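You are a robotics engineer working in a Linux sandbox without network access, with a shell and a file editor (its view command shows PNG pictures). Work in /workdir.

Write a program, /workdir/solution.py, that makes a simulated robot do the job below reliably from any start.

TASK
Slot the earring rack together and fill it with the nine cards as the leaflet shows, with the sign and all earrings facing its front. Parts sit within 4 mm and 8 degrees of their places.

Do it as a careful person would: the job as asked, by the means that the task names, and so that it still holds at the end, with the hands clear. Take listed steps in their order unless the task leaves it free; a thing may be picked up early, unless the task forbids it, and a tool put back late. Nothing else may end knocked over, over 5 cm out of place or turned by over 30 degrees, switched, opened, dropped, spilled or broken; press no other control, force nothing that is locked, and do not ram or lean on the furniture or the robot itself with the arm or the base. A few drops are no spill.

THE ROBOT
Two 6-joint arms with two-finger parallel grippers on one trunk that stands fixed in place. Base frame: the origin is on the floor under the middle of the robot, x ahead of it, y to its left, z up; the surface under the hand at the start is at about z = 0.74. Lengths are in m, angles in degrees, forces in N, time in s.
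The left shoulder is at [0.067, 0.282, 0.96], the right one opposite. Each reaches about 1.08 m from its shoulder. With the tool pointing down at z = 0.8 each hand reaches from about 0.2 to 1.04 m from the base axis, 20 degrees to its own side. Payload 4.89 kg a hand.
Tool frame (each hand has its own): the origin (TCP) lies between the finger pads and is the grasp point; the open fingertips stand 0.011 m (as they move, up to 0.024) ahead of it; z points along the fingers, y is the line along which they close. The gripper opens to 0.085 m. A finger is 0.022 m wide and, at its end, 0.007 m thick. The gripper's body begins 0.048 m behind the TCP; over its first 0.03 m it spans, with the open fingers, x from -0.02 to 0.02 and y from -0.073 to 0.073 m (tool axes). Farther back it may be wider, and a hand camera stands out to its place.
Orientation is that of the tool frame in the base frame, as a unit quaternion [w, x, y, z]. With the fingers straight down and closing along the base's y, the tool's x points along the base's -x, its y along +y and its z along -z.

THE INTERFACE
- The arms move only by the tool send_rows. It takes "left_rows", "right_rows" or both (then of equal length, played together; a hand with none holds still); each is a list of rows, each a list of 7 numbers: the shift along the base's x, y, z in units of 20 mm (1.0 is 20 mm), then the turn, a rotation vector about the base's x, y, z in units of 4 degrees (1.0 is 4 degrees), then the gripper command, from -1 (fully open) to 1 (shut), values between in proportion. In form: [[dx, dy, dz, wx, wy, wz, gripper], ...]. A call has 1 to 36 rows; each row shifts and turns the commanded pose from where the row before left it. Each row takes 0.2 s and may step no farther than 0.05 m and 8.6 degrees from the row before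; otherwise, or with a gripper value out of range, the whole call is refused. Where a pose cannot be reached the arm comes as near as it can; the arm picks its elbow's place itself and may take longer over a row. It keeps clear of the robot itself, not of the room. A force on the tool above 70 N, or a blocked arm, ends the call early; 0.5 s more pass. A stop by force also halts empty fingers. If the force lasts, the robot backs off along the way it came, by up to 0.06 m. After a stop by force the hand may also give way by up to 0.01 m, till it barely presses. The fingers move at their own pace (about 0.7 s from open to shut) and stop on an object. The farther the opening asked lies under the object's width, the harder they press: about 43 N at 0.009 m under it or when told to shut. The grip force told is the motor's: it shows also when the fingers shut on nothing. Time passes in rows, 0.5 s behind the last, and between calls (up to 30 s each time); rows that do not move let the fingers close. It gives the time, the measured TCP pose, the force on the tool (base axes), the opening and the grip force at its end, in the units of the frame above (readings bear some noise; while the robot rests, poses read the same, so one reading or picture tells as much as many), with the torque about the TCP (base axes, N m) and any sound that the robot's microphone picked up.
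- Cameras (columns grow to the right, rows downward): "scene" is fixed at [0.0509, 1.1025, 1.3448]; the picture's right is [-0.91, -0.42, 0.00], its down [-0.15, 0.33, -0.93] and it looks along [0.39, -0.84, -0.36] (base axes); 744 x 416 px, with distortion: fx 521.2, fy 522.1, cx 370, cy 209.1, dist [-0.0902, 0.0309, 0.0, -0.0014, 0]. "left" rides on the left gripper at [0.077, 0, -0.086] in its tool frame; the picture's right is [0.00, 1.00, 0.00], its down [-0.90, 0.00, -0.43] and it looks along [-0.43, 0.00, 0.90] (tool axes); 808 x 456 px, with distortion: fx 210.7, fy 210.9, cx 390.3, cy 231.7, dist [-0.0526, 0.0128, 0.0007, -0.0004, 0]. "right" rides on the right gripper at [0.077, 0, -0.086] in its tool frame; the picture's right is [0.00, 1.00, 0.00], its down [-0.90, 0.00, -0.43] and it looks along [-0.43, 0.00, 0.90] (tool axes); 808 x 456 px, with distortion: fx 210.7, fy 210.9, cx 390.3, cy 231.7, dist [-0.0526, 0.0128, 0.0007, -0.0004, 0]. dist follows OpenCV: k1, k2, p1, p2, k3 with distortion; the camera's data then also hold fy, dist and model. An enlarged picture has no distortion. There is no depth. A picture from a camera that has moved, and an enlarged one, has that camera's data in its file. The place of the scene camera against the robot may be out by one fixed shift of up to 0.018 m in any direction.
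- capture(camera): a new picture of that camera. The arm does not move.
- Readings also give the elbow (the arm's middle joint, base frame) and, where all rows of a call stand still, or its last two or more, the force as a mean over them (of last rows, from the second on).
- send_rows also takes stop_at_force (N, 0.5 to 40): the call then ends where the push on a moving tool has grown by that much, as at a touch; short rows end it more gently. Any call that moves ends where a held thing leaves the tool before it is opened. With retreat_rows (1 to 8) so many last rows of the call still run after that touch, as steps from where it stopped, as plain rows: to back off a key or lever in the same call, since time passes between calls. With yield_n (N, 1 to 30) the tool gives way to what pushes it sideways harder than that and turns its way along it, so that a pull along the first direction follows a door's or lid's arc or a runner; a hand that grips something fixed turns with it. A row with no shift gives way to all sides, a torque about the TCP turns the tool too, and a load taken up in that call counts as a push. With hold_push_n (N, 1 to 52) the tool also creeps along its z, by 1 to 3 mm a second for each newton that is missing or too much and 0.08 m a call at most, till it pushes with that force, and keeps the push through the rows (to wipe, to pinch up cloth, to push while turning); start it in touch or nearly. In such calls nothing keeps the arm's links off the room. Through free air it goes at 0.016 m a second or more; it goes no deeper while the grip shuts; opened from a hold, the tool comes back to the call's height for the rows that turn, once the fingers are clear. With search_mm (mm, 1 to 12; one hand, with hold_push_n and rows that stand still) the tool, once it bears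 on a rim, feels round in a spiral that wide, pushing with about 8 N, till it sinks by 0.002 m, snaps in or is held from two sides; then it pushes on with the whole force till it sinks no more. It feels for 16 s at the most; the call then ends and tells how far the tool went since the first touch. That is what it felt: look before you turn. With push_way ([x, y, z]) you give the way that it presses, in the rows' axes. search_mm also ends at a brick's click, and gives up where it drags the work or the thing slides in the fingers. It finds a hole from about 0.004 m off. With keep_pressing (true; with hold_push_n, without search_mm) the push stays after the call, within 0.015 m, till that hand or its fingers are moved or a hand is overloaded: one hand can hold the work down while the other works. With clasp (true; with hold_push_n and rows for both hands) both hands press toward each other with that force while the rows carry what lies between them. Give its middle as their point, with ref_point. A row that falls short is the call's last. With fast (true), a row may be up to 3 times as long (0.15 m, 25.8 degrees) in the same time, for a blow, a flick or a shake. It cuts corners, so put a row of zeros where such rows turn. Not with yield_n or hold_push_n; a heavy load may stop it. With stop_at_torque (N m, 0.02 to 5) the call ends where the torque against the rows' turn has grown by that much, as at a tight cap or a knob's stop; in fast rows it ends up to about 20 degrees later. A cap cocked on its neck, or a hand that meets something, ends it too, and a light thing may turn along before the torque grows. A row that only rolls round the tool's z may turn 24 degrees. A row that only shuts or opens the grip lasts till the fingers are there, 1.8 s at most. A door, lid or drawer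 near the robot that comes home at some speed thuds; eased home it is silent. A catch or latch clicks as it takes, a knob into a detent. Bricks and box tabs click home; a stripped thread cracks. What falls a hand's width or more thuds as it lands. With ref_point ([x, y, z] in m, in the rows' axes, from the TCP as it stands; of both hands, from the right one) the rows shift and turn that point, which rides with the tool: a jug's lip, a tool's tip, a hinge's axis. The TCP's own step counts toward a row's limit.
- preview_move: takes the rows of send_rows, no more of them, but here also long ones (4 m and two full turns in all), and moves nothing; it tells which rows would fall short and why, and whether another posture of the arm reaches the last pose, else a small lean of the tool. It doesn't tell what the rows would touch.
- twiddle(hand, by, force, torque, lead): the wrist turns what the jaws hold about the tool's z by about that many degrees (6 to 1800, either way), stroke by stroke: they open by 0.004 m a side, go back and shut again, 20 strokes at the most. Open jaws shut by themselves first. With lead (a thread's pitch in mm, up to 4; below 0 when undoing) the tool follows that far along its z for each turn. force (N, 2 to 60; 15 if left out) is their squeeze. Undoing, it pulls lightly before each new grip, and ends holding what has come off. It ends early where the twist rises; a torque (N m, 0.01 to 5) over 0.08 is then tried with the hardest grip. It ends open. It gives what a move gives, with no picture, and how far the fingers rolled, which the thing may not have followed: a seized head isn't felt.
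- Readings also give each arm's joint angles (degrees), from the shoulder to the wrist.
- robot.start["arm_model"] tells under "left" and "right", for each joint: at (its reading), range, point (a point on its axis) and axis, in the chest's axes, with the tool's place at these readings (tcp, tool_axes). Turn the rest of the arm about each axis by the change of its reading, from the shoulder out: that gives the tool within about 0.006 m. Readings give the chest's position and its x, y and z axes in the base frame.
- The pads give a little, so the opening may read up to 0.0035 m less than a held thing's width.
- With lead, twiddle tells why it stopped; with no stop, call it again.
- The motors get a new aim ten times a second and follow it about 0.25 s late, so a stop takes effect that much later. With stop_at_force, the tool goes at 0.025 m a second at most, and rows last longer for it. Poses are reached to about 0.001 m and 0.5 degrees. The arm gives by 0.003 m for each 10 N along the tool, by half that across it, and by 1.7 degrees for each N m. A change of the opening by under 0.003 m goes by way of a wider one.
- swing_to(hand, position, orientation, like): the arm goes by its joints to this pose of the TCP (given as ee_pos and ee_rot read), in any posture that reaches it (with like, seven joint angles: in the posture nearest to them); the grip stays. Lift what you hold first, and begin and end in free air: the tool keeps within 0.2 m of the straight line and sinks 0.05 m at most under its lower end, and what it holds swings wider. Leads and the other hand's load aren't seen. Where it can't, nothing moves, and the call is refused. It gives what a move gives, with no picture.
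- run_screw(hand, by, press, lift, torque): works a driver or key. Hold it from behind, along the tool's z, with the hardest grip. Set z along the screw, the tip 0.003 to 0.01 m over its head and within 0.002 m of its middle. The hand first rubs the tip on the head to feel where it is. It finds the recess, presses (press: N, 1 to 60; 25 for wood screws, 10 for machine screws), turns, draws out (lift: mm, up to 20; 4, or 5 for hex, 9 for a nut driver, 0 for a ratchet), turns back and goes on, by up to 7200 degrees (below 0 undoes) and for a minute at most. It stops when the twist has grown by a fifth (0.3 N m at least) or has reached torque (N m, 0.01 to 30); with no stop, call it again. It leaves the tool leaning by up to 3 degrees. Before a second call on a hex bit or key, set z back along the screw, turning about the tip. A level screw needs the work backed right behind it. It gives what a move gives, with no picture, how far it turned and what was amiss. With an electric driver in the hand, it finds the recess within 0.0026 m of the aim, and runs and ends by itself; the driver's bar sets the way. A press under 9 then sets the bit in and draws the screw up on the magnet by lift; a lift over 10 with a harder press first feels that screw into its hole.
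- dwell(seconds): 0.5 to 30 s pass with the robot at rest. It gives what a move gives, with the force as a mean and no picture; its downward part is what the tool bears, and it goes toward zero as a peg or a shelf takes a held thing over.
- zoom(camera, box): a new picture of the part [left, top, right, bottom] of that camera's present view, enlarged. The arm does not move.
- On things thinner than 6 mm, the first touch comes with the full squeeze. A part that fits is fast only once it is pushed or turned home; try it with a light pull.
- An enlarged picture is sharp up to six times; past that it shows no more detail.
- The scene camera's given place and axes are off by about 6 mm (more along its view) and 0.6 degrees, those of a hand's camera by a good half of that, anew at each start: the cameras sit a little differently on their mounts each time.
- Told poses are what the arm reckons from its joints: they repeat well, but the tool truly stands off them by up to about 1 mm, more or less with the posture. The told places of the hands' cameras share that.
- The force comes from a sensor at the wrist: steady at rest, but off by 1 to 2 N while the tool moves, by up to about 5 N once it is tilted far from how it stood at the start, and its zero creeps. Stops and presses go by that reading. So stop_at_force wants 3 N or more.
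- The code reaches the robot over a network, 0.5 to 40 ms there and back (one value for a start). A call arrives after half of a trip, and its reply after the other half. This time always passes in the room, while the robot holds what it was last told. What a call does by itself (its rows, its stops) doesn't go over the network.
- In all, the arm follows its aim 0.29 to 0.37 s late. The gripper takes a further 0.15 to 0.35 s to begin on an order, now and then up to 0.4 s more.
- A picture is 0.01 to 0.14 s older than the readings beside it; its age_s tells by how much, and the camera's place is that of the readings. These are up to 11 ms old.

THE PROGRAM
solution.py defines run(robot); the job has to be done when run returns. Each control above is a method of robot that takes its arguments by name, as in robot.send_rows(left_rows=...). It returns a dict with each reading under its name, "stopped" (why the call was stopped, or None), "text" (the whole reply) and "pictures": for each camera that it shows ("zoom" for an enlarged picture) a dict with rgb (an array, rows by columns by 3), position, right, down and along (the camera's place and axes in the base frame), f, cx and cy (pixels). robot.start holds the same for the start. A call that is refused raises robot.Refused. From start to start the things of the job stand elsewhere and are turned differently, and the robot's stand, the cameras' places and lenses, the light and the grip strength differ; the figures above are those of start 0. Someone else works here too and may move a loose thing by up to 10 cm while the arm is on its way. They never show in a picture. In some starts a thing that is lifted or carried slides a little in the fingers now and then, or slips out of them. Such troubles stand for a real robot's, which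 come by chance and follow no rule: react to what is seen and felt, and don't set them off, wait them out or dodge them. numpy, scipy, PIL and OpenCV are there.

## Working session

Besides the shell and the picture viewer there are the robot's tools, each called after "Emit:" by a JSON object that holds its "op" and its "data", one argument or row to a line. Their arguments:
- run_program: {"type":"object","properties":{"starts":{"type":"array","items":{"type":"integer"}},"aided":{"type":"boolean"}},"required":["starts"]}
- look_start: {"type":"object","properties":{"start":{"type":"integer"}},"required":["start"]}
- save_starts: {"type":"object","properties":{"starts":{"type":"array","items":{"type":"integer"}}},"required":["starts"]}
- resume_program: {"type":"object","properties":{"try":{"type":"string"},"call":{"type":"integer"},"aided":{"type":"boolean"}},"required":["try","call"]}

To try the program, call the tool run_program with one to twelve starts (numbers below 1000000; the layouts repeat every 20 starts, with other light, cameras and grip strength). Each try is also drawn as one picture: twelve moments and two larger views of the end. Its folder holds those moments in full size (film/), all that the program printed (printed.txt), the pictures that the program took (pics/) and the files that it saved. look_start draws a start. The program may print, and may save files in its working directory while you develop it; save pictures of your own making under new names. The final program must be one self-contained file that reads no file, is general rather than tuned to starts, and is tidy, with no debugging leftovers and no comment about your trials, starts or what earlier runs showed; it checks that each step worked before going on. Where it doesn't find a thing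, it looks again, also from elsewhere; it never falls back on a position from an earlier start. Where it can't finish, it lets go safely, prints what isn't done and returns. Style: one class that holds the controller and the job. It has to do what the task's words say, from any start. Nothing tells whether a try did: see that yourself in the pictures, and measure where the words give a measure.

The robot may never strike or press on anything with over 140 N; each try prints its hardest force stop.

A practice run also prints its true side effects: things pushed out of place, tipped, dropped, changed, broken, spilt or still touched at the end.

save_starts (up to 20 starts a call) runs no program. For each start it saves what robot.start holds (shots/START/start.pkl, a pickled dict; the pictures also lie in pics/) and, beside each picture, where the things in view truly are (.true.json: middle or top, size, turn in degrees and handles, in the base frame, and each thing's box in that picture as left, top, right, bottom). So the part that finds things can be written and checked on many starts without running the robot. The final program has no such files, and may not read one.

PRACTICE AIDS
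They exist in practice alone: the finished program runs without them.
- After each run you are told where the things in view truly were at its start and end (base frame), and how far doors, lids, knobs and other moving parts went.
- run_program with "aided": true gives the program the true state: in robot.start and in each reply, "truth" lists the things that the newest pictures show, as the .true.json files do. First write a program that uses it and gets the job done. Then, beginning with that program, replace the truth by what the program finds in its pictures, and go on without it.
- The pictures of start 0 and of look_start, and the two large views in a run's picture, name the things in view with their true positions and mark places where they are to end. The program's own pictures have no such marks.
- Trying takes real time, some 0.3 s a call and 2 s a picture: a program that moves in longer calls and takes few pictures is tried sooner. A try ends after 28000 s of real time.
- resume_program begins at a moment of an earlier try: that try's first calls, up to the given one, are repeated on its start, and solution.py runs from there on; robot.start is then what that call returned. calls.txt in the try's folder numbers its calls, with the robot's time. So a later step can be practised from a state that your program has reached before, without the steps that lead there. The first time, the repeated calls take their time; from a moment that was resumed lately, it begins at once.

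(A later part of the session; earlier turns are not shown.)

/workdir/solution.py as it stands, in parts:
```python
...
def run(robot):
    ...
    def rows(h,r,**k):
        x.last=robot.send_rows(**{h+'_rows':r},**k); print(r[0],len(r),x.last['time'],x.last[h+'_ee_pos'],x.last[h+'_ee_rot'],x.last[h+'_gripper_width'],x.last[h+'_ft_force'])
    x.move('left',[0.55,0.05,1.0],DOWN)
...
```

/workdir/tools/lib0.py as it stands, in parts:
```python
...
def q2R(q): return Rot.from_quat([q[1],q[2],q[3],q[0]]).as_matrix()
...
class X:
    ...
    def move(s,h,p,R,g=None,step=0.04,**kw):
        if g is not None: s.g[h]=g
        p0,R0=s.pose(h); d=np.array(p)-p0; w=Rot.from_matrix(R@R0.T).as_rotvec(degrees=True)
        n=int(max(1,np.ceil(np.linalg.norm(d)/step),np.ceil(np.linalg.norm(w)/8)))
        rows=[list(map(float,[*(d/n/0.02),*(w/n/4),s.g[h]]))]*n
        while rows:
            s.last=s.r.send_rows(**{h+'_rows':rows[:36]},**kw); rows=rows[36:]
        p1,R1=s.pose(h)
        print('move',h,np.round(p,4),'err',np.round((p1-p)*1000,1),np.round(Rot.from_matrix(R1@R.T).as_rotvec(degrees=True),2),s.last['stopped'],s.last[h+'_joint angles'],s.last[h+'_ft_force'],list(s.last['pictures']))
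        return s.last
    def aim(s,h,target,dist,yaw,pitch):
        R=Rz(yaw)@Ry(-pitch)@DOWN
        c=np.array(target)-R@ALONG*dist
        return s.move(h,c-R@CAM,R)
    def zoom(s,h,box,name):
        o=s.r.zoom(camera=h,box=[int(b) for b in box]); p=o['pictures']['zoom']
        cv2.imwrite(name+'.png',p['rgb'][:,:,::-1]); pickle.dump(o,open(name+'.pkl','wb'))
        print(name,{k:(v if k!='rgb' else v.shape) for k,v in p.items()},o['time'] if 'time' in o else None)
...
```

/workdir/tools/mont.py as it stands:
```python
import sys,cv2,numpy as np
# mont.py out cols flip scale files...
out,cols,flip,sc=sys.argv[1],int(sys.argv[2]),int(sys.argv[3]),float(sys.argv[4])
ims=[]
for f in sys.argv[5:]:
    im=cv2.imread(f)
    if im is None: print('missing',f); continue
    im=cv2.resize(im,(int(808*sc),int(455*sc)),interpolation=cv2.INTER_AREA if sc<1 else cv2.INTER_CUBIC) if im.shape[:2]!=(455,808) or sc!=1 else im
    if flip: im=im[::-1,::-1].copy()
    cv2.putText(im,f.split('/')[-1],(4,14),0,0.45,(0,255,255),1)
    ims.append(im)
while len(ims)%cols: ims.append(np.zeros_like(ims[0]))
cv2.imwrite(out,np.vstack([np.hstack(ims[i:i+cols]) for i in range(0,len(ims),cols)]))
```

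```bash
cd /workdir/runs/005_start3; grep -v position printed.txt | cut -c1-170; python3 ../../tools/mont.py /workdir/view/a.jpg 2 1 1 side.png side_c.png front_c.png front_h.png front_o.png own_c.png own_h.png own_o.png
```

```text
move left [0.55 0.05 1.  ] err [ 0.1 -0.3  0.6] [0.11 0.   0.  ] None [24.5, 17.4, 0.0, 90.8, 108.2, 90.1, 24.5] [0.1, 0.1, 0.0] []
[0, 0, 0, 0, 0, 0, -1] 1 3.3 [0.5505, 0.0503, 1.0008] [0.0, 0.0, 1.0, 0.0] 0.0853 [-0.5, 0.4, -0.2]
[0, 0, 0, 0, 0, 0, -1] 1 4.2 [0.5505, 0.0503, 1.0008] [0.0, 0.0, 1.0, 0.0] 0.0853 [0.0, 0.4, -0.1]
[0, 0, 0, 0, 0, 0, -1] 1 5.1 [0.5505, 0.0503, 1.0008] [0.0, 0.0, 1.0, 0.0] 0.0853 [-0.2, 0.3, -0.1]
[0.015, 0, 0, 0, 0, 0, -1] 1 6.0 [0.5505, 0.0503, 1.0008] [0.0, 0.0, 1.0, 0.0] 0.0853 [-0.2, 0.3, -0.2]
[0.015, 0, 0, 0, 0, 0, -1] 1 6.9 [0.5505, 0.0503, 1.0008] [0.0, 0.0, 1.0, 0.0] 0.0853 [-0.3, 0.3, -0.5]
[0.015, 0, 0, 0, 0, 0, -1] 1 7.8 [0.5514, 0.0501, 1.0007] [0.0, 0.0, 1.0, 0.0] 0.0853 [-0.6, 0.6, -0.5]
[0.015, 0, 0, 0, 0, 0, -1] 1 8.7 [0.5512, 0.05, 1.0008] [0.0, 0.0, 1.0, 0.0] 0.0853 [-0.4, -0.1, -0.4]
[0.015, 0, 0, 0, 0, 0, -1] 1 9.6 [0.5512, 0.05, 1.0008] [0.0, 0.0, 1.0, 0.0] 0.0853 [-0.5, 0.6, -0.3]
[-0.015, 0, 0, 0, 0, 0, -1] 1 10.5 [0.5512, 0.05, 1.0008] [0.0, 0.0, 1.0, 0.0] 0.0853 [-0.3, 0.1, -0.1]
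[-0.015, 0, 0, 0, 0, 0, -1] 1 11.4 [0.5512, 0.05, 1.0008] [0.0, 0.0, 1.0, 0.0] 0.0853 [-0.5, 0.7, -0.3]
[-0.015, 0, 0, 0, 0, 0, -1] 1 12.3 [0.5512, 0.05, 1.0008] [0.0, 0.0, 1.0, 0.0] 0.0853 [-0.1, 0.2, 0.0]
[-0.015, 0, 0, 0, 0, 0, -1] 1 13.2 [0.5512, 0.05, 1.0008] [0.0, 0.0, 1.0, 0.0] 0.0853 [-0.7, 0.8, -0.3]
[-0.015, 0, 0, 0, 0, 0, -1] 1 14.1 [0.5503, 0.0504, 1.0009] [0.0, 0.0, 1.0, 0.0] 0.0853 [-0.3, 0.3, 0.0]
[0, 0.015, 0, 0, 0, 0.05, -1] 1 15.0 [0.5505, 0.0505, 1.0007] [0.0, 0.0, 1.0, 0.0] 0.0853 [0.0, 0.5, 0.3]
[0, 0.015, 0, 0, 0, 0.05, -1] 1 15.9 [0.5504, 0.0505, 1.0008] [0.0, -0.004, 1.0, 0.0] 0.0853 [0.1, 0.2, -0.2]
[0, 0.015, 0, 0, 0, 0.05, -1] 1 16.8 [0.55, 0.0512, 1.0006] [0.0, -0.004, 1.0, 0.0] 0.0853 [0.1, 0.3, 0.3]
[0, 0.015, 0, 0, 0, 0.05, -1] 1 17.7 [0.5504, 0.0514, 1.0007] [0.0, -0.007, 1.0, 0.0] 0.0853 [-0.1, 0.3, 0.1]
[0, -0.015, 0, 0, 0, -0.05, -1] 1 18.6 [0.5506, 0.0516, 1.0009] [0.0, -0.004, 1.0, 0.0] 0.0853 [0.0, 0.3, 0.3]
[0, -0.015, 0, 0, 0, -0.05, -1] 1 19.5 [0.5505, 0.0503, 1.0008] [0.0, -0.004, 1.0, 0.0] 0.0853 [0.3, 0.3, 0.1]
[0, -0.015, 0, 0, 0, -0.05, -1] 1 20.4 [0.5504, 0.0503, 1.0008] [0.0, -0.004, 1.0, 0.0] 0.0853 [0.1, 0.4, 0.8]
[0, -0.015, 0, 0, 0, -0.05, -1] 1 21.3 [0.5504, 0.0503, 1.0008] [0.0, 0.0, 1.0, 0.0] 0.0853 [0.0, 0.4, 0.4]
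[0, 0, 0, 0, 0, 0, -1] 1 22.2 [0.5504, 0.0503, 1.0008] [0.0, 0.0, 1.0, 0.0] 0.0853 [0.1, 0.9, 0.5]
[0, 0, 0, 0, 0, 0, -1] 1 23.1 [0.5504, 0.0503, 1.0008] [0.0, 0.0, 1.0, 0.0] 0.0853 [-0.2, 0.5, 0.4]
[0, 0, 0, 0, 0, 0, -1] 1 24.0 [0.5504, 0.0503, 1.0008] [0.0, 0.0, 1.0, 0.0] 0.0853 [-0.2, 0.3, 0.8]
move right [ 0.55   -0.1893  1.1025] err [-0.4  0.1  0.8] [-0.01 -0.27 -0.17] None [-14.5, 1.6, 0.0, 108.1, 82.4, 28.8, -120.8] [-2.9, -0.9, -1.9] []
[0, 0, 0, 0, 0, 0, 0] 1 29.7 [0.5505, 0.0504, 1.0009] [0.0, 0.0, 1.0, 0.0] 0.0431 [-0.3, 0.2, 0.1]
[0, 0, 0, 0, 0, 0, 0.5] 1 31.2 [0.5505, 0.0504, 1.0009] [0.0, 0.0, 1.0, 0.0] 0.0211 [-0.2, 0.2, 0.0]
[0, 0, 0, 0, 0, 0, 0.7] 1 32.5 [0.5505, 0.0503, 1.0008] [0.0, 0.0, 1.0, 0.0] 0.0133 [-0.2, 0.4, 0.1]
[0, 0, 0, 0, 0, 0, 0.9] 1 33.8 [0.5505, 0.0503, 1.0009] [0.0, 0.0, 1.0, 0.0] 0.004 [-0.2, 0.2, -0.1]
[0, 0, 0, 0, 0, 0, 1] 1 34.9 [0.5505, 0.0503, 1.0009] [0.0, 0.0, 1.0, 0.0] 0.0 [-0.4, 0.6, -0.3]
move left [0.55 0.05 1.  ] err [ 0.5  0.2 -0.8] [ 0.    0.16 -0.16] None [24.4, 17.5, 0.0, 90.9, 108.4, 90.0, 114.3] [-0.5, 0.0, 0.1] []
[0, 0, 0, 0, 0, 0, 0.5] 1 39.5 [0.5504, 0.0502, 0.9992] [-0.001, -0.706, 0.708, 0.001] 0.0208 [-0.6, 0.0, -0.1]
[0, 0, 0, 0, 0, 0, -1] 1 41.2 [0.5505, 0.0502, 0.9992] [-0.001, -0.706, 0.708, 0.001] 0.0853 [-0.5, 0.1, 0.0]
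```

View /workdir/view/a.jpg

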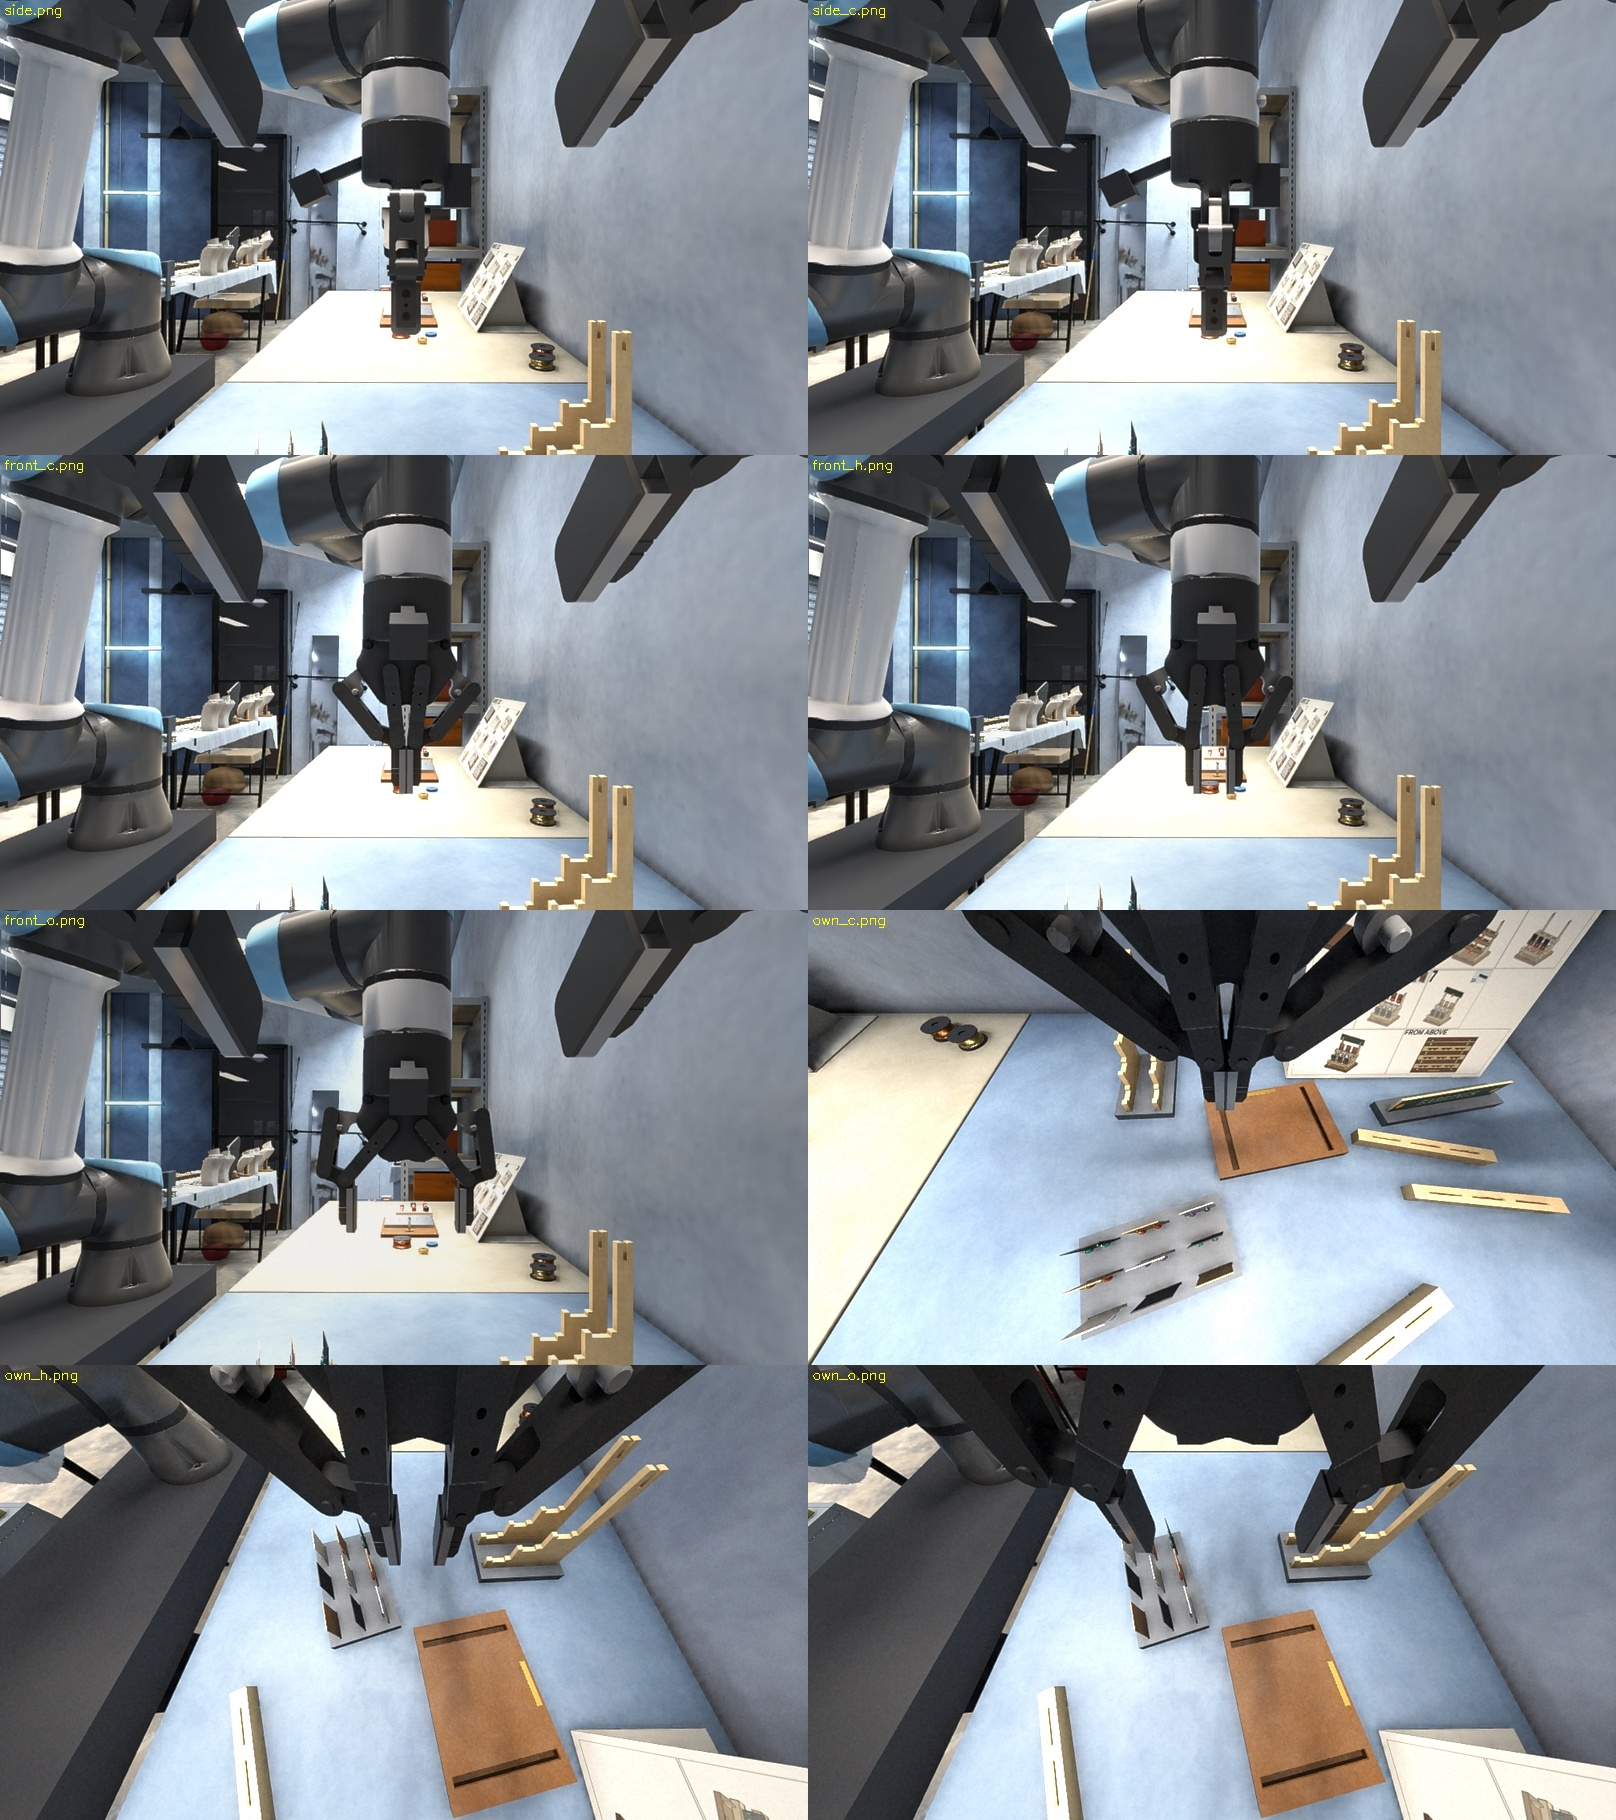

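```bash
cd /workdir; python3 - <<'E'
import pickle,sys,numpy as np
sys.path.insert(0,'tools')
from lib0 import *
np.set_printoptions(precision=5,suppress=True)
A=[]
for i in range(20):
    s=pickle.load(open(f'shots/{i}/start.pkl','rb'))
    for h in ('left','right'):
        p=s['pictures'][h]; R=q2R(s[h+'_ee_rot'])
        A.append(np.r_[R.T@(p['position']-s[h+'_ee_pos']),R.T@p['along']])
print(np.mean(A,0),np.std(A,0))
E
mkdir -p src; cat > src/p0_head.py <<'E'
"""Slots the earring rack together and fills it with the nine cards, as its leaflet shows.

Lengths are in millimetres and angles in degrees; a pose is a 4 x 4 matrix in the robot's base frame.
Every part has its own frame: x along the rack's width, y towards its back, z up.
"""
import itertools
from types import SimpleNamespace

import cv2
import numpy as np
from scipy.spatial.transform import Rotation


def shift(x=0.0, y=0.0, z=0.0):
    pose = np.eye(4)
    pose[:3, 3] = x, y, z
    return pose


def turn(x=0.0, y=0.0, z=0.0):
    """The pose that turns by this rotation vector."""
    pose = np.eye(4)
    pose[:3, :3] = Rotation.from_rotvec([x, y, z], degrees=True).as_matrix()
    return pose


def to_pose(six):
    return shift(*six[:3]) @ turn(*six[3:])


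def to_six(pose):
    return np.r_[pose[:3, 3], Rotation.from_matrix(pose[:3, :3]).as_rotvec(degrees=True)]


def inv(pose):
    return np.linalg.inv(pose)


def carry(pose, points):
    return np.asarray(points, float) @ pose[:3, :3].T + pose[:3, 3]


def unit(vector):
    return vector / np.maximum(np.linalg.norm(vector, axis=-1, keepdims=True), 1e-9)


def heading(pose):
    return np.degrees(np.arctan2(pose[1, 0], pose[0, 0]))


def grid(xs, ys, zs):
    return np.array(list(itertools.product(xs, ys, zs)), float)


def rectangle(half_x, half_y, z, x=0.0, y=0.0):
    return np.array([[x + i * half_x, y + j * half_y, z] for i, j in ((-1, -1), (1, -1), (1, 1), (-1, 1))])


def loft(first, second, first_cap, second_cap):
    """Edges (both ends and the normals of both faces) of the walls between two polygons."""
    ahead = np.roll(first, -1, axis=0)
    walls = unit(np.cross(ahead - first, second - first))
    edges = []
    for k, wall in enumerate(walls):
        edges.append([first[k], ahead[k], wall, first_cap])
        edges.append([second[k], second[(k + 1) % len(walls)], wall, second_cap])
        edges.append([first[k], second[k], wall, walls[k - 1]])
    return np.array(edges, float)


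def block(half_x, half_y, low, high):
    return loft(rectangle(half_x, half_y, low), rectangle(half_x, half_y, high), (0, 0, -1), (0, 0, 1))


def slot(half_x, half_y, top, chamfer, x=0.0, y=0.0):
    """Edges of the chamfered mouth of a slot."""
    mouth = rectangle(half_x + chamfer, half_y + chamfer, top, x, y)
    throat = rectangle(half_x, half_y, top - chamfer, x, y)
    edges = loft(mouth, throat, (0, 0, 1), (0, 0, 0))
    return edges[np.arange(len(edges)) % 3 != 2]


def shape(edges, boxes):
    """A model: the edges that a picture may show, and boxes (low and high corner) that fill it."""
    return SimpleNamespace(edges=np.concatenate(edges), boxes=np.array(boxes, float).reshape(-1, 2, 3))


def joined(members):
    """One model from pairs of a model and its pose; the boxes only bound turned members."""
    edges, boxes = [], []
    for model, pose in members:
        edges.append(np.concatenate([carry(pose, model.edges[:, :2]), model.edges[:, 2:] @ pose[:3, :3].T], axis=1))
        boxes.append(np.sort(carry(pose, model.boxes), axis=1))
    return shape(edges, np.concatenate(boxes))


def panel_shape():
    outline, boxes, front = [(-70, 0)], [], -70
    for y, floor in STEPS:
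        back = min(y + 20, 50)
        outline += [(front, floor + 6), (y - 12.5, floor + 6), (y - 11.3, floor + 4.8), (y - 11.3, floor),
                    (y + 11.3, floor), (y + 11.3, floor + 4.8), (y + 12.5, floor + 6), (back, floor + 6)]
        boxes += [(front, 0, 70, floor), (front, 0, y - 11.6, floor + 5.6), (y + 11.6, 0, 70, floor + 5.6)]
        front = back
    outline += [(50, 200), (56.5, 200), (57.7, 198.8), (57.7, 178), (62.3, 178), (62.3, 198.8), (63.5, 200),
                (70, 200), (70, 0)]
    boxes += [(50, 0, 70, 178), (50, 0, 57.4, 199.6), (62.6, 0, 70, 199.6)]
    right, left = (np.array([(x, y, z) for y, z in outline]) for x in (4.5, -4.5))
    return shape([loft(right, left, (1, 0, 0), (-1, 0, 0))], [(-4.5, a, b, 4.5, c, d) for a, b, c, d in boxes])


TABLE = 740.0
PANEL_XS = (-85.0, 85.0)
STEPS = ((-48.0, 30.0), (-8.0, 60.0), (32.0, 90.0))    # middle and floor of a panel's notches
SLOT_XS = (-64.0, 0.0, 64.0)

# The origin is the middle of the underside; the base's lies on the level of its slots' floors.
BASE = shape([block(115, 80, -6, 12), block(30, 4, 12, 12.3)[1::3] + [[0, -72, 0], [0, -72, 0], [0, 0, 0], [0, 0, 0]]]
             + [slot(4.8, 70.3, 12, 1.2, x) for x in PANEL_XS], [(-115, -80, -6, 115, 80, 10.6)])
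PANEL = panel_shape()
RAIL = shape([block(112, 11, 0, 23)] + [slot(23.1, 1.0, 23, 1.4, x) for x in SLOT_XS], [(-112, -11, 0, 112, 11, 21.3)])
CARD = shape([block(22.5, 0.75, 0, 64)], [(-22.5, -0.75, 0, 22.5, 0.75, 64)]
             + [(x - 5, -5.5, 16, x + 5, -0.75, 48) for x in (-10, 10)])
SIGN = shape([block(112, 2, 0, 46)], [(-112, -2, 0, 112, 2, 46)])

DOWN = turn(y=180)
CAMERA = shift(77, 0, -86.2) @ turn(y=-25.5) @ turn(z=90)    # a hand's camera in its tool frame
LENS = SimpleNamespace(f=210.7, cx=390.3, cy=231.7, width=808, height=456)
SIDE = {"left": 1, "right": -1}
OPEN = 85.3


E
cat > src/p1_motion.py <<'E'
class RackBuilder:
    """Drives both arms: finds the parts, carries each to its place and checks that it sits there."""

    def __init__(self, robot):
        self.robot = robot
        self.now = robot.start
        self.lens = {hand: robot.start["pictures"][hand] for hand in SIDE}
        self.bias = {hand: np.zeros(3) for hand in SIDE}
        self.mount = {hand: np.eye(4) for hand in SIDE}
        self.jaws = {hand: OPEN for hand in SIDE}
        for hand in SIDE:
            self.note_camera(hand, self.lens[hand])
        self.aim = {hand: self.tool(hand) for hand in SIDE}

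    # ------------------------------------------------------------------ arms

    def tool(self, hand):
        """The measured pose of a hand, on the same footing as the told poses of its camera."""
        w, x, y, z = self.now[hand + "_ee_rot"]
        pose = shift(*(1000 * np.array(self.now[hand + "_ee_pos"]) + self.bias[hand]))
        pose[:3, :3] = Rotation.from_quat([x, y, z, w]).as_matrix()
        return pose

    def opening(self, hand):
        return 1000 * self.now[hand + "_gripper_width"]

    @staticmethod
    def wrist(hand, position, direction):
        """For a tool pointing along direction: how far the arm stretches, and the axis of its second wrist joint."""
        centre = position - 242 * direction - [60, 420 * SIDE[hand], 960]
        azimuth = np.arctan2(centre[1], centre[0]) + SIDE[hand] * np.arcsin(134 / max(np.hypot(*centre[:2]), 135))
        outward = np.array([np.cos(azimuth), np.sin(azimuth), 0])
        axis = np.cross(direction, [-outward[1], outward[0], 0])
        joint = centre - 100 * unit(axis)
        return np.hypot(joint @ outward, joint[2]), axis

    def roll(self, hand, pose):
        """The angle of the last joint at this pose."""
        axis = self.wrist(hand, pose[:3, 3], pose[:3, 2])[1]
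        return np.degrees(np.arctan2(axis @ pose[:3, 1], -axis @ pose[:3, 0]))

    def reaches(self, hand, pose, stretch=803):
        span, axis = self.wrist(hand, pose[:3, 3], pose[:3, 2])
        return 190 < span < stretch and np.linalg.norm(axis) > 0.4 and abs(self.roll(hand, pose)) < 168

    def between(self, hand, start, end, speed):
        """Poses a row apart on a straight way that starts and ends gently and keeps the last joint in range."""
        rolls = self.roll(hand, start), self.roll(hand, end)

        def at(share):
            position = start[:3, 3] + share * (end[:3, 3] - start[:3, 3])
            z = unit(start[:3, 2] + share * (end[:3, 2] - start[:3, 2]))
            x = -unit(self.wrist(hand, position, z)[1])
            pose = shift(*position)
            pose[:3, :3] = np.c_[x, np.cross(z, x), z]
            return pose @ turn(z=rolls[0] + share * (rolls[1] - rolls[0]))

        coarse = [at(share) for share in np.linspace(0, 1, 13)]
        angle = 12 * max(np.linalg.norm(to_six(inv(a) @ b)[3:]) for a, b in zip(coarse, coarse[1:]))
        count = int(np.ceil(1.5 * max(np.linalg.norm(end[:3, 3] - start[:3, 3]) / speed, angle / 8, 0.1)))
        return [at(share * share * (3 - 2 * share)) for share in np.arange(1, count + 1) / count]

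    def play(self, hand, poses, **options):
        """Sends the hand through these poses; tells whether it went all the way."""
        grip = float(np.clip(1 - 2 * self.jaws[hand] / OPEN, -1, 1))
        for first in range(0, len(poses), 36):
            rows = []
            for pose in poses[first:first + 36]:
                last, self.aim[hand] = self.aim[hand], pose
                rows.append([*((pose - last)[:3, 3] / 20).tolist(), *(to_six(pose @ inv(last))[3:] / 4).tolist(), grip])
            self.now = self.robot.send_rows(**{hand + "_rows": rows}, **options)
            if self.now["stopped"]:
                self.aim[hand] = self.tool(hand)
                return False
        return True

    def move(self, hand, *stations, speed=45.0, rest=2, **options):
        poses = []
        for station in stations:
            poses += self.between(hand, poses[-1] if poses else self.aim[hand], station, speed)
        return self.play(hand, poses + poses[-1:] * rest, **options)

    def set_jaws(self, hand, opening):
        self.jaws[hand] = opening
        self.play(hand, [self.aim[hand]])

    # ------------------------------------------------------------------ cameras

    @staticmethod
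    def camera_pose(picture):
        pose = shift(*(1000 * np.asarray(picture["position"])))
        axes = np.c_[picture["right"], picture["down"], picture["along"]]
        pose[:3, :3] = Rotation.from_matrix(axes).as_matrix()
        return pose

    def note_camera(self, hand, picture):
        self.bias[hand] += (self.camera_pose(picture) @ inv(CAMERA) - self.tool(hand))[:3, 3]

    def picture(self, hand, points=None, margin=8):
        """An enlarged picture of the hand's camera that takes in these points, or all that the hand leaves free."""
        lens = self.lens[hand]
        height, width = lens["rgb"].shape[:2]
        low, high = np.array([0.11 * width, 0]), np.array([0.86 * width, 0.75 * height])
        if points is not None:
            seen = carry(inv(self.tool(hand) @ CAMERA @ self.mount[hand]), points)
            seen[:, 2] = np.maximum(seen[:, 2], 0.3 * np.linalg.norm(seen[:, :2], axis=1) + 1)
            matrix = np.array([[lens["f"], 0, lens["cx"]], [0, lens["fy"], lens["cy"]], [0, 0, 1]])
            pixels = cv2.projectPoints(seen, np.zeros(3), np.zeros(3), matrix, lens["dist"])[0][:, 0]
            low = np.clip(pixels.min(axis=0) - margin, 0, [width - 20, height - 20])
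            high = np.clip(pixels.max(axis=0) + margin, low + 20, [width, height])
        size = np.array([width, height]) * max(*((high - low) / [width, height]), 1 / 6)
        low = np.clip((low + high - size) / 2, 0, [width, height] - size)
        zoomed = self.robot.zoom(camera=hand, box=[int(v) for v in (*low, *(low + size))])["pictures"]["zoom"]
        self.note_camera(hand, zoomed)
        return self.prepared(hand, zoomed, self.opening(hand))

    def prepared(self, hand, picture, opening):
        smooth = cv2.GaussianBlur(np.sqrt(picture["rgb"].astype(np.float32) + 8), (0, 0), 0.8)
        slopes = [cv2.Sobel(smooth, cv2.CV_32F, *order, scale=0.125) for order in ((1, 0), (0, 1))]
        told = self.camera_pose(picture)
        return SimpleNamespace(hand=hand, rgb=picture["rgb"], slopes=slopes, f=picture["f"], opening=opening,
                               centre=np.array([picture["cx"], picture["cy"]]), told=told, tool=told @ inv(CAMERA),
                               grain=max(float(np.median(np.linalg.norm(slopes[0], axis=2))), 0.015))

    def eye(self, view):
        return view.told @ self.mount[view.hand]

    def project(self, view, points):
        """Pixels and depths of points."""
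        seen = carry(inv(self.eye(view)), points)
        return view.centre + view.f * seen[..., :2] / np.maximum(seen[..., 2:], 1.0), seen[..., 2]

    @staticmethod
    def gripper_shape(opening):
        half = opening / 2
        tip = 11 + 13 * np.sqrt(max(1 - (opening / OPEN) ** 2, 0))
        boxes = [(-39, -50, -260, 39, 50, -95), (-21, -45, -95, 21, 45, -46)]
        for side in (-1, 1):
            for x, inner, outer, back, front in ((12.5, -0.3, 14, tip - 42, tip + 1.5), (20, -3, 33, -48, tip - 36),
                                                 (20, -12, 64, -95, tip - 55)):
                ys = sorted((side * (half + inner), side * min(half + outer, 76)))
                boxes.append((-x, ys[0], back, x, ys[1], front))
        return SimpleNamespace(boxes=np.array(boxes, float).reshape(-1, 2, 3))

    def in_sight(self, view, points, screens):
        """Which points lie in the picture with neither the hand nor one of the screens (model, pose) before them."""
        pixels, depths = self.project(view, points)
        clear = (depths > 20) & np.all((pixels > 4) & (pixels < np.array(view.rgb.shape[1::-1]) - 5), axis=1)
        for model, pose in [(self.gripper_shape(view.opening), view.tool), *screens]:
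            back = inv(pose)
            eye = carry(back, self.eye(view)[:3, 3])
            rays = (carry(back, points[clear]) - eye)[:, None] + 1e-9
            first, second = (model.boxes[:, 0] + 0.1 - eye) / rays, (model.boxes[:, 1] - 0.1 - eye) / rays
            enter, leave = np.minimum(first, second).max(axis=2), np.maximum(first, second).min(axis=2)
            clear[clear] = ~np.any((enter < leave) & (enter < 1) & (leave > 0), axis=1)
        return clear

    # ------------------------------------------------------------------ fitting models to pictures

    def edge_samples(self, view, model, pose, frame, screens, span):
        """Along the visible edges: the edge strength across each, and how a move of frame shifts it (pixels)."""
        ends = carry(pose, model.edges[:, :2])
        eye = self.eye(view)[:3, 3]
        facing = np.einsum("ikj,ij->ik", model.edges[:, 2:] @ pose[:3, :3].T, unit(eye - ends.mean(axis=1)))
        ends = ends[facing.max(axis=1) > 0.02]
        ways = ends[:, 1] - ends[:, 0]
        rays = ends.mean(axis=1) - eye
        lengths = view.f * np.linalg.norm(np.cross(ways, unit(rays)), axis=1) / np.linalg.norm(rays, axis=1)
        counts = np.where(lengths < 5, 0, np.clip(np.sqrt(lengths * 0.9), 1, 60)).astype(int)
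        edge = np.repeat(np.arange(len(ends)), counts)
        shares = (np.arange(len(edge)) - np.repeat(np.cumsum(counts) - counts, counts) + 1) / (counts[edge] + 1)
        points = ends[edge, 0] + shares[:, None] * ways[edge]
        clear = self.in_sight(view, points, [(model, pose), *screens])
        points, ways = points[clear], unit(ways[edge[clear]])
        if not len(points):
            return np.zeros((0, 2 * span + 1)), np.zeros((0, 6))
        pixels = self.project(view, points)[0]
        along = unit(self.project(view, points + 0.1 * ways)[0] - pixels)
        across = along[:, ::-1] * [-1, 1]
        moves = [*frame[:3, :3].T, *(np.radians(np.cross(axis, points - frame[:3, 3])) for axis in frame[:3, :3].T)]
        rates = np.stack([np.sum((self.project(view, points + 0.01 * move)[0] - pixels) * across, axis=1) / 0.01
                          for move in moves], axis=1)
        line = pixels[:, None] + np.arange(-span, span + 1)[:, None] * across[:, None]
        slope_u, slope_v = (sum(cv2.remap(slope, (line + k * along[:, None]).astype(np.float32), None, cv2.INTER_LINEAR)
                                for k in (-2, 0, 2)) / 3 for slope in view.slopes)
        normal, tangent = (np.linalg.norm(slope_u * way[:, 0, None, None] + slope_v * way[:, 1, None, None], axis=2)
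                           for way in (across, along))
        return np.maximum(normal - 0.7 * tangent, 0) / view.grain, rates

    def sweep(self, views, model, pose, frame, screens, ranges):
        """The move of frame, within these ranges of its six freedoms, that lays the model best on the pictures' edges."""
        free = np.flatnonzero(ranges)
        ranges = np.asarray(ranges, float)[free]
        trials = np.array(list(itertools.product(np.linspace(-1, 1, {1: 61, 2: 41}.get(len(free), 25)), repeat=len(free))))
        scores = np.zeros(len(trials))
        for view in views:
            rates = self.edge_samples(view, model, pose, frame, screens, 1)[1][:, free] * ranges
            if not len(rates):
                continue
            widest = np.abs(rates).sum(axis=1)
            span = int(min(widest.max(), 250)) + 2
            strength = self.edge_samples(view, model, pose, frame, screens, span)[0]
            blur = max(float(np.median(widest)) / 30, 0.7)
            peak = cv2.dilate(strength, np.ones((1, 2 * int(blur) + 1))) >= cv2.dilate(strength, np.ones((1, 2 * int(blur) + 3)))
            evidence = cv2.dilate(strength / (strength + 5), np.ones((1, 2 * int(blur) + 1))) * peak
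            evidence = cv2.GaussianBlur(evidence, (2 * int(3 * blur) + 1, 1), blur).astype(np.float32)
            for chunk in range(0, len(rates), 200):
                places = np.clip(np.rint(rates[chunk:chunk + 200] @ trials.T).astype(int) + span, 0, 2 * span)
                scores += np.take_along_axis(evidence[chunk:chunk + 200], places, axis=1).sum(axis=0)
        best = np.zeros(6)
        best[free] = trials[np.argmax(scores * (1 - 0.01 * np.sum(trials ** 2, axis=1)))] * ranges
        return best

    def fit(self, views, model, pose, spread, search=None, screens=(), frame=None):
        """Fits a model to pictures. Spread and search are in the six freedoms of frame (by default the model's)."""
        frame = pose if frame is None else frame
        local, moved = inv(frame) @ pose, np.zeros(6)
        if search is not None:
            for share in (1.0, 0.2):
                moved += self.sweep(views, model, frame @ to_pose(moved) @ local, frame @ to_pose(moved), screens,
                                    share * np.array(search))
        prior = 1 / np.square(spread)
        for window in (2.5, 2.0, 1.5, 1.2, 1.0, 1.0):
            now = frame @ to_pose(moved)
            samples = [self.edge_samples(view, model, now @ local, now, screens, 7) for view in views]
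            strength, rates = (np.concatenate(column) for column in zip(*samples))
            middle, offsets = strength[:, 1:-1], np.arange(-6, 7)
            peaks = (middle > strength[:, :-2]) & (middle >= strength[:, 2:]) & (middle > 2)
            merit = peaks * middle / (middle + 5) * np.exp(-0.5 * (offsets / (1.5 * window)) ** 2)
            rows, best = np.arange(len(merit)), merit.argmax(axis=1)
            before, top, after = (strength[rows, best + k] for k in range(3))
            gaps = offsets[best] + 0.5 * (after - before) / np.maximum(2 * top - before - after, 1e-6)
            trust = peaks[rows, best] * top / (top + 5)
            step = np.zeros(6)
            for _ in range(4):
                weights = trust / (1 + ((gaps - rates @ step) / (0.6 * window)) ** 2) ** 2 / 0.7 ** 2
                information = rates.T @ (weights[:, None] * rates)
                step = np.linalg.solve(information + np.diag(prior), rates.T @ (weights * gaps) - prior * moved)
            moved = to_six(to_pose(moved) @ to_pose(step))
        matched = (trust > 0.35) & (np.abs(gaps - rates @ step) < 1.3)
        return SimpleNamespace(pose=frame @ to_pose(moved) @ local, moved=moved, information=information,
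                               match=matched.sum() / max(len(matched), 12),
                               doubt=np.sqrt(np.diag(np.linalg.inv(information + np.diag(prior)))))

E
cat > src/dbg.py <<'E'


import pickle as _pk
class Dbg(RackBuilder):
    count = 0
    def prepared(self, hand, picture, opening):
        view = super().prepared(hand, picture, opening)
        self.count += 1
        view.id = self.count
        pic = dict(picture); pic['rgb'] = cv2.imencode('.jpg', picture['rgb'], [1, 97, cv2.IMWRITE_JPEG_SAMPLING_FACTOR, cv2.IMWRITE_JPEG_SAMPLING_FACTOR_444])[1]
        _pk.dump((hand, pic, opening, dict(self.mount)), open(f'v{self.count:03d}.pkl', 'wb'))
        return view
E
cat src/p0_head.py src/p1_motion.py src/dbg.py > solution.py; cat >> solution.py <<'E'
def hand_pose(x,y,z,yaw=0,tilt=0): return shift(x,y,z)@turn(z=yaw)@turn(y=-tilt)@DOWN
def run(robot):
    b=Dbg(robot)
    base=[t for t in robot.start['truth'] if 'base' in t['name']][0]
    B=shift(base['centre'][0]*1000,base['centre'][1]*1000,746)@turn(z=base['yaw'])
    for h,s in SIDE.items():
        b.move(h,hand_pose(380,400*s,1080))
    for h,s in SIDE.items():
        for T in (hand_pose(520,(200 if s>0 else -300),1080),hand_pose(770,(200 if s>0 else -300),1080,0,5),hand_pose(650,100*s,1080,90*s,0)):
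            b.move(h,T); v=b.picture(h); print(h,v.id,np.round(to_six(inv(T)@v.tool),2))
        if CAL:
          for yaw,tilt in ((0,0),(90,0),(-90,0),(0,-25),(90,-25),(-90,-25),(0,25),(-60*s,20),(170,-10)):
            R=hand_pose(0,0,0,yaw,tilt); cam=R@CAMERA
            d=(1075-758)/-cam[2,2] if tilt<=0 else 430
            T=shift(*(B[:3,3]+[0,0,12]-d*cam[:3,2]-cam[:3,3]))@R
            if not b.reaches(h,T): print('skip',yaw,tilt); continue
            b.move(h,T); v=b.picture(h,carry(B,grid((-118,118),(-83,83),(12,))),4); print(h,v.id,yaw,tilt,np.round(T[:3,3]),np.round(to_six(inv(T)@v.tool),2),np.round(b.bias[h],2),b.now['stopped'])
        b.move(h,hand_pose(380,400*s,1080))
CAL=True
E
```

```text
[ 0.07693 -0.0002  -0.08628 -0.43055 -0.00014  0.90256] [0.0008  0.00068 0.00056 0.00095 0.00093 0.00046]
```

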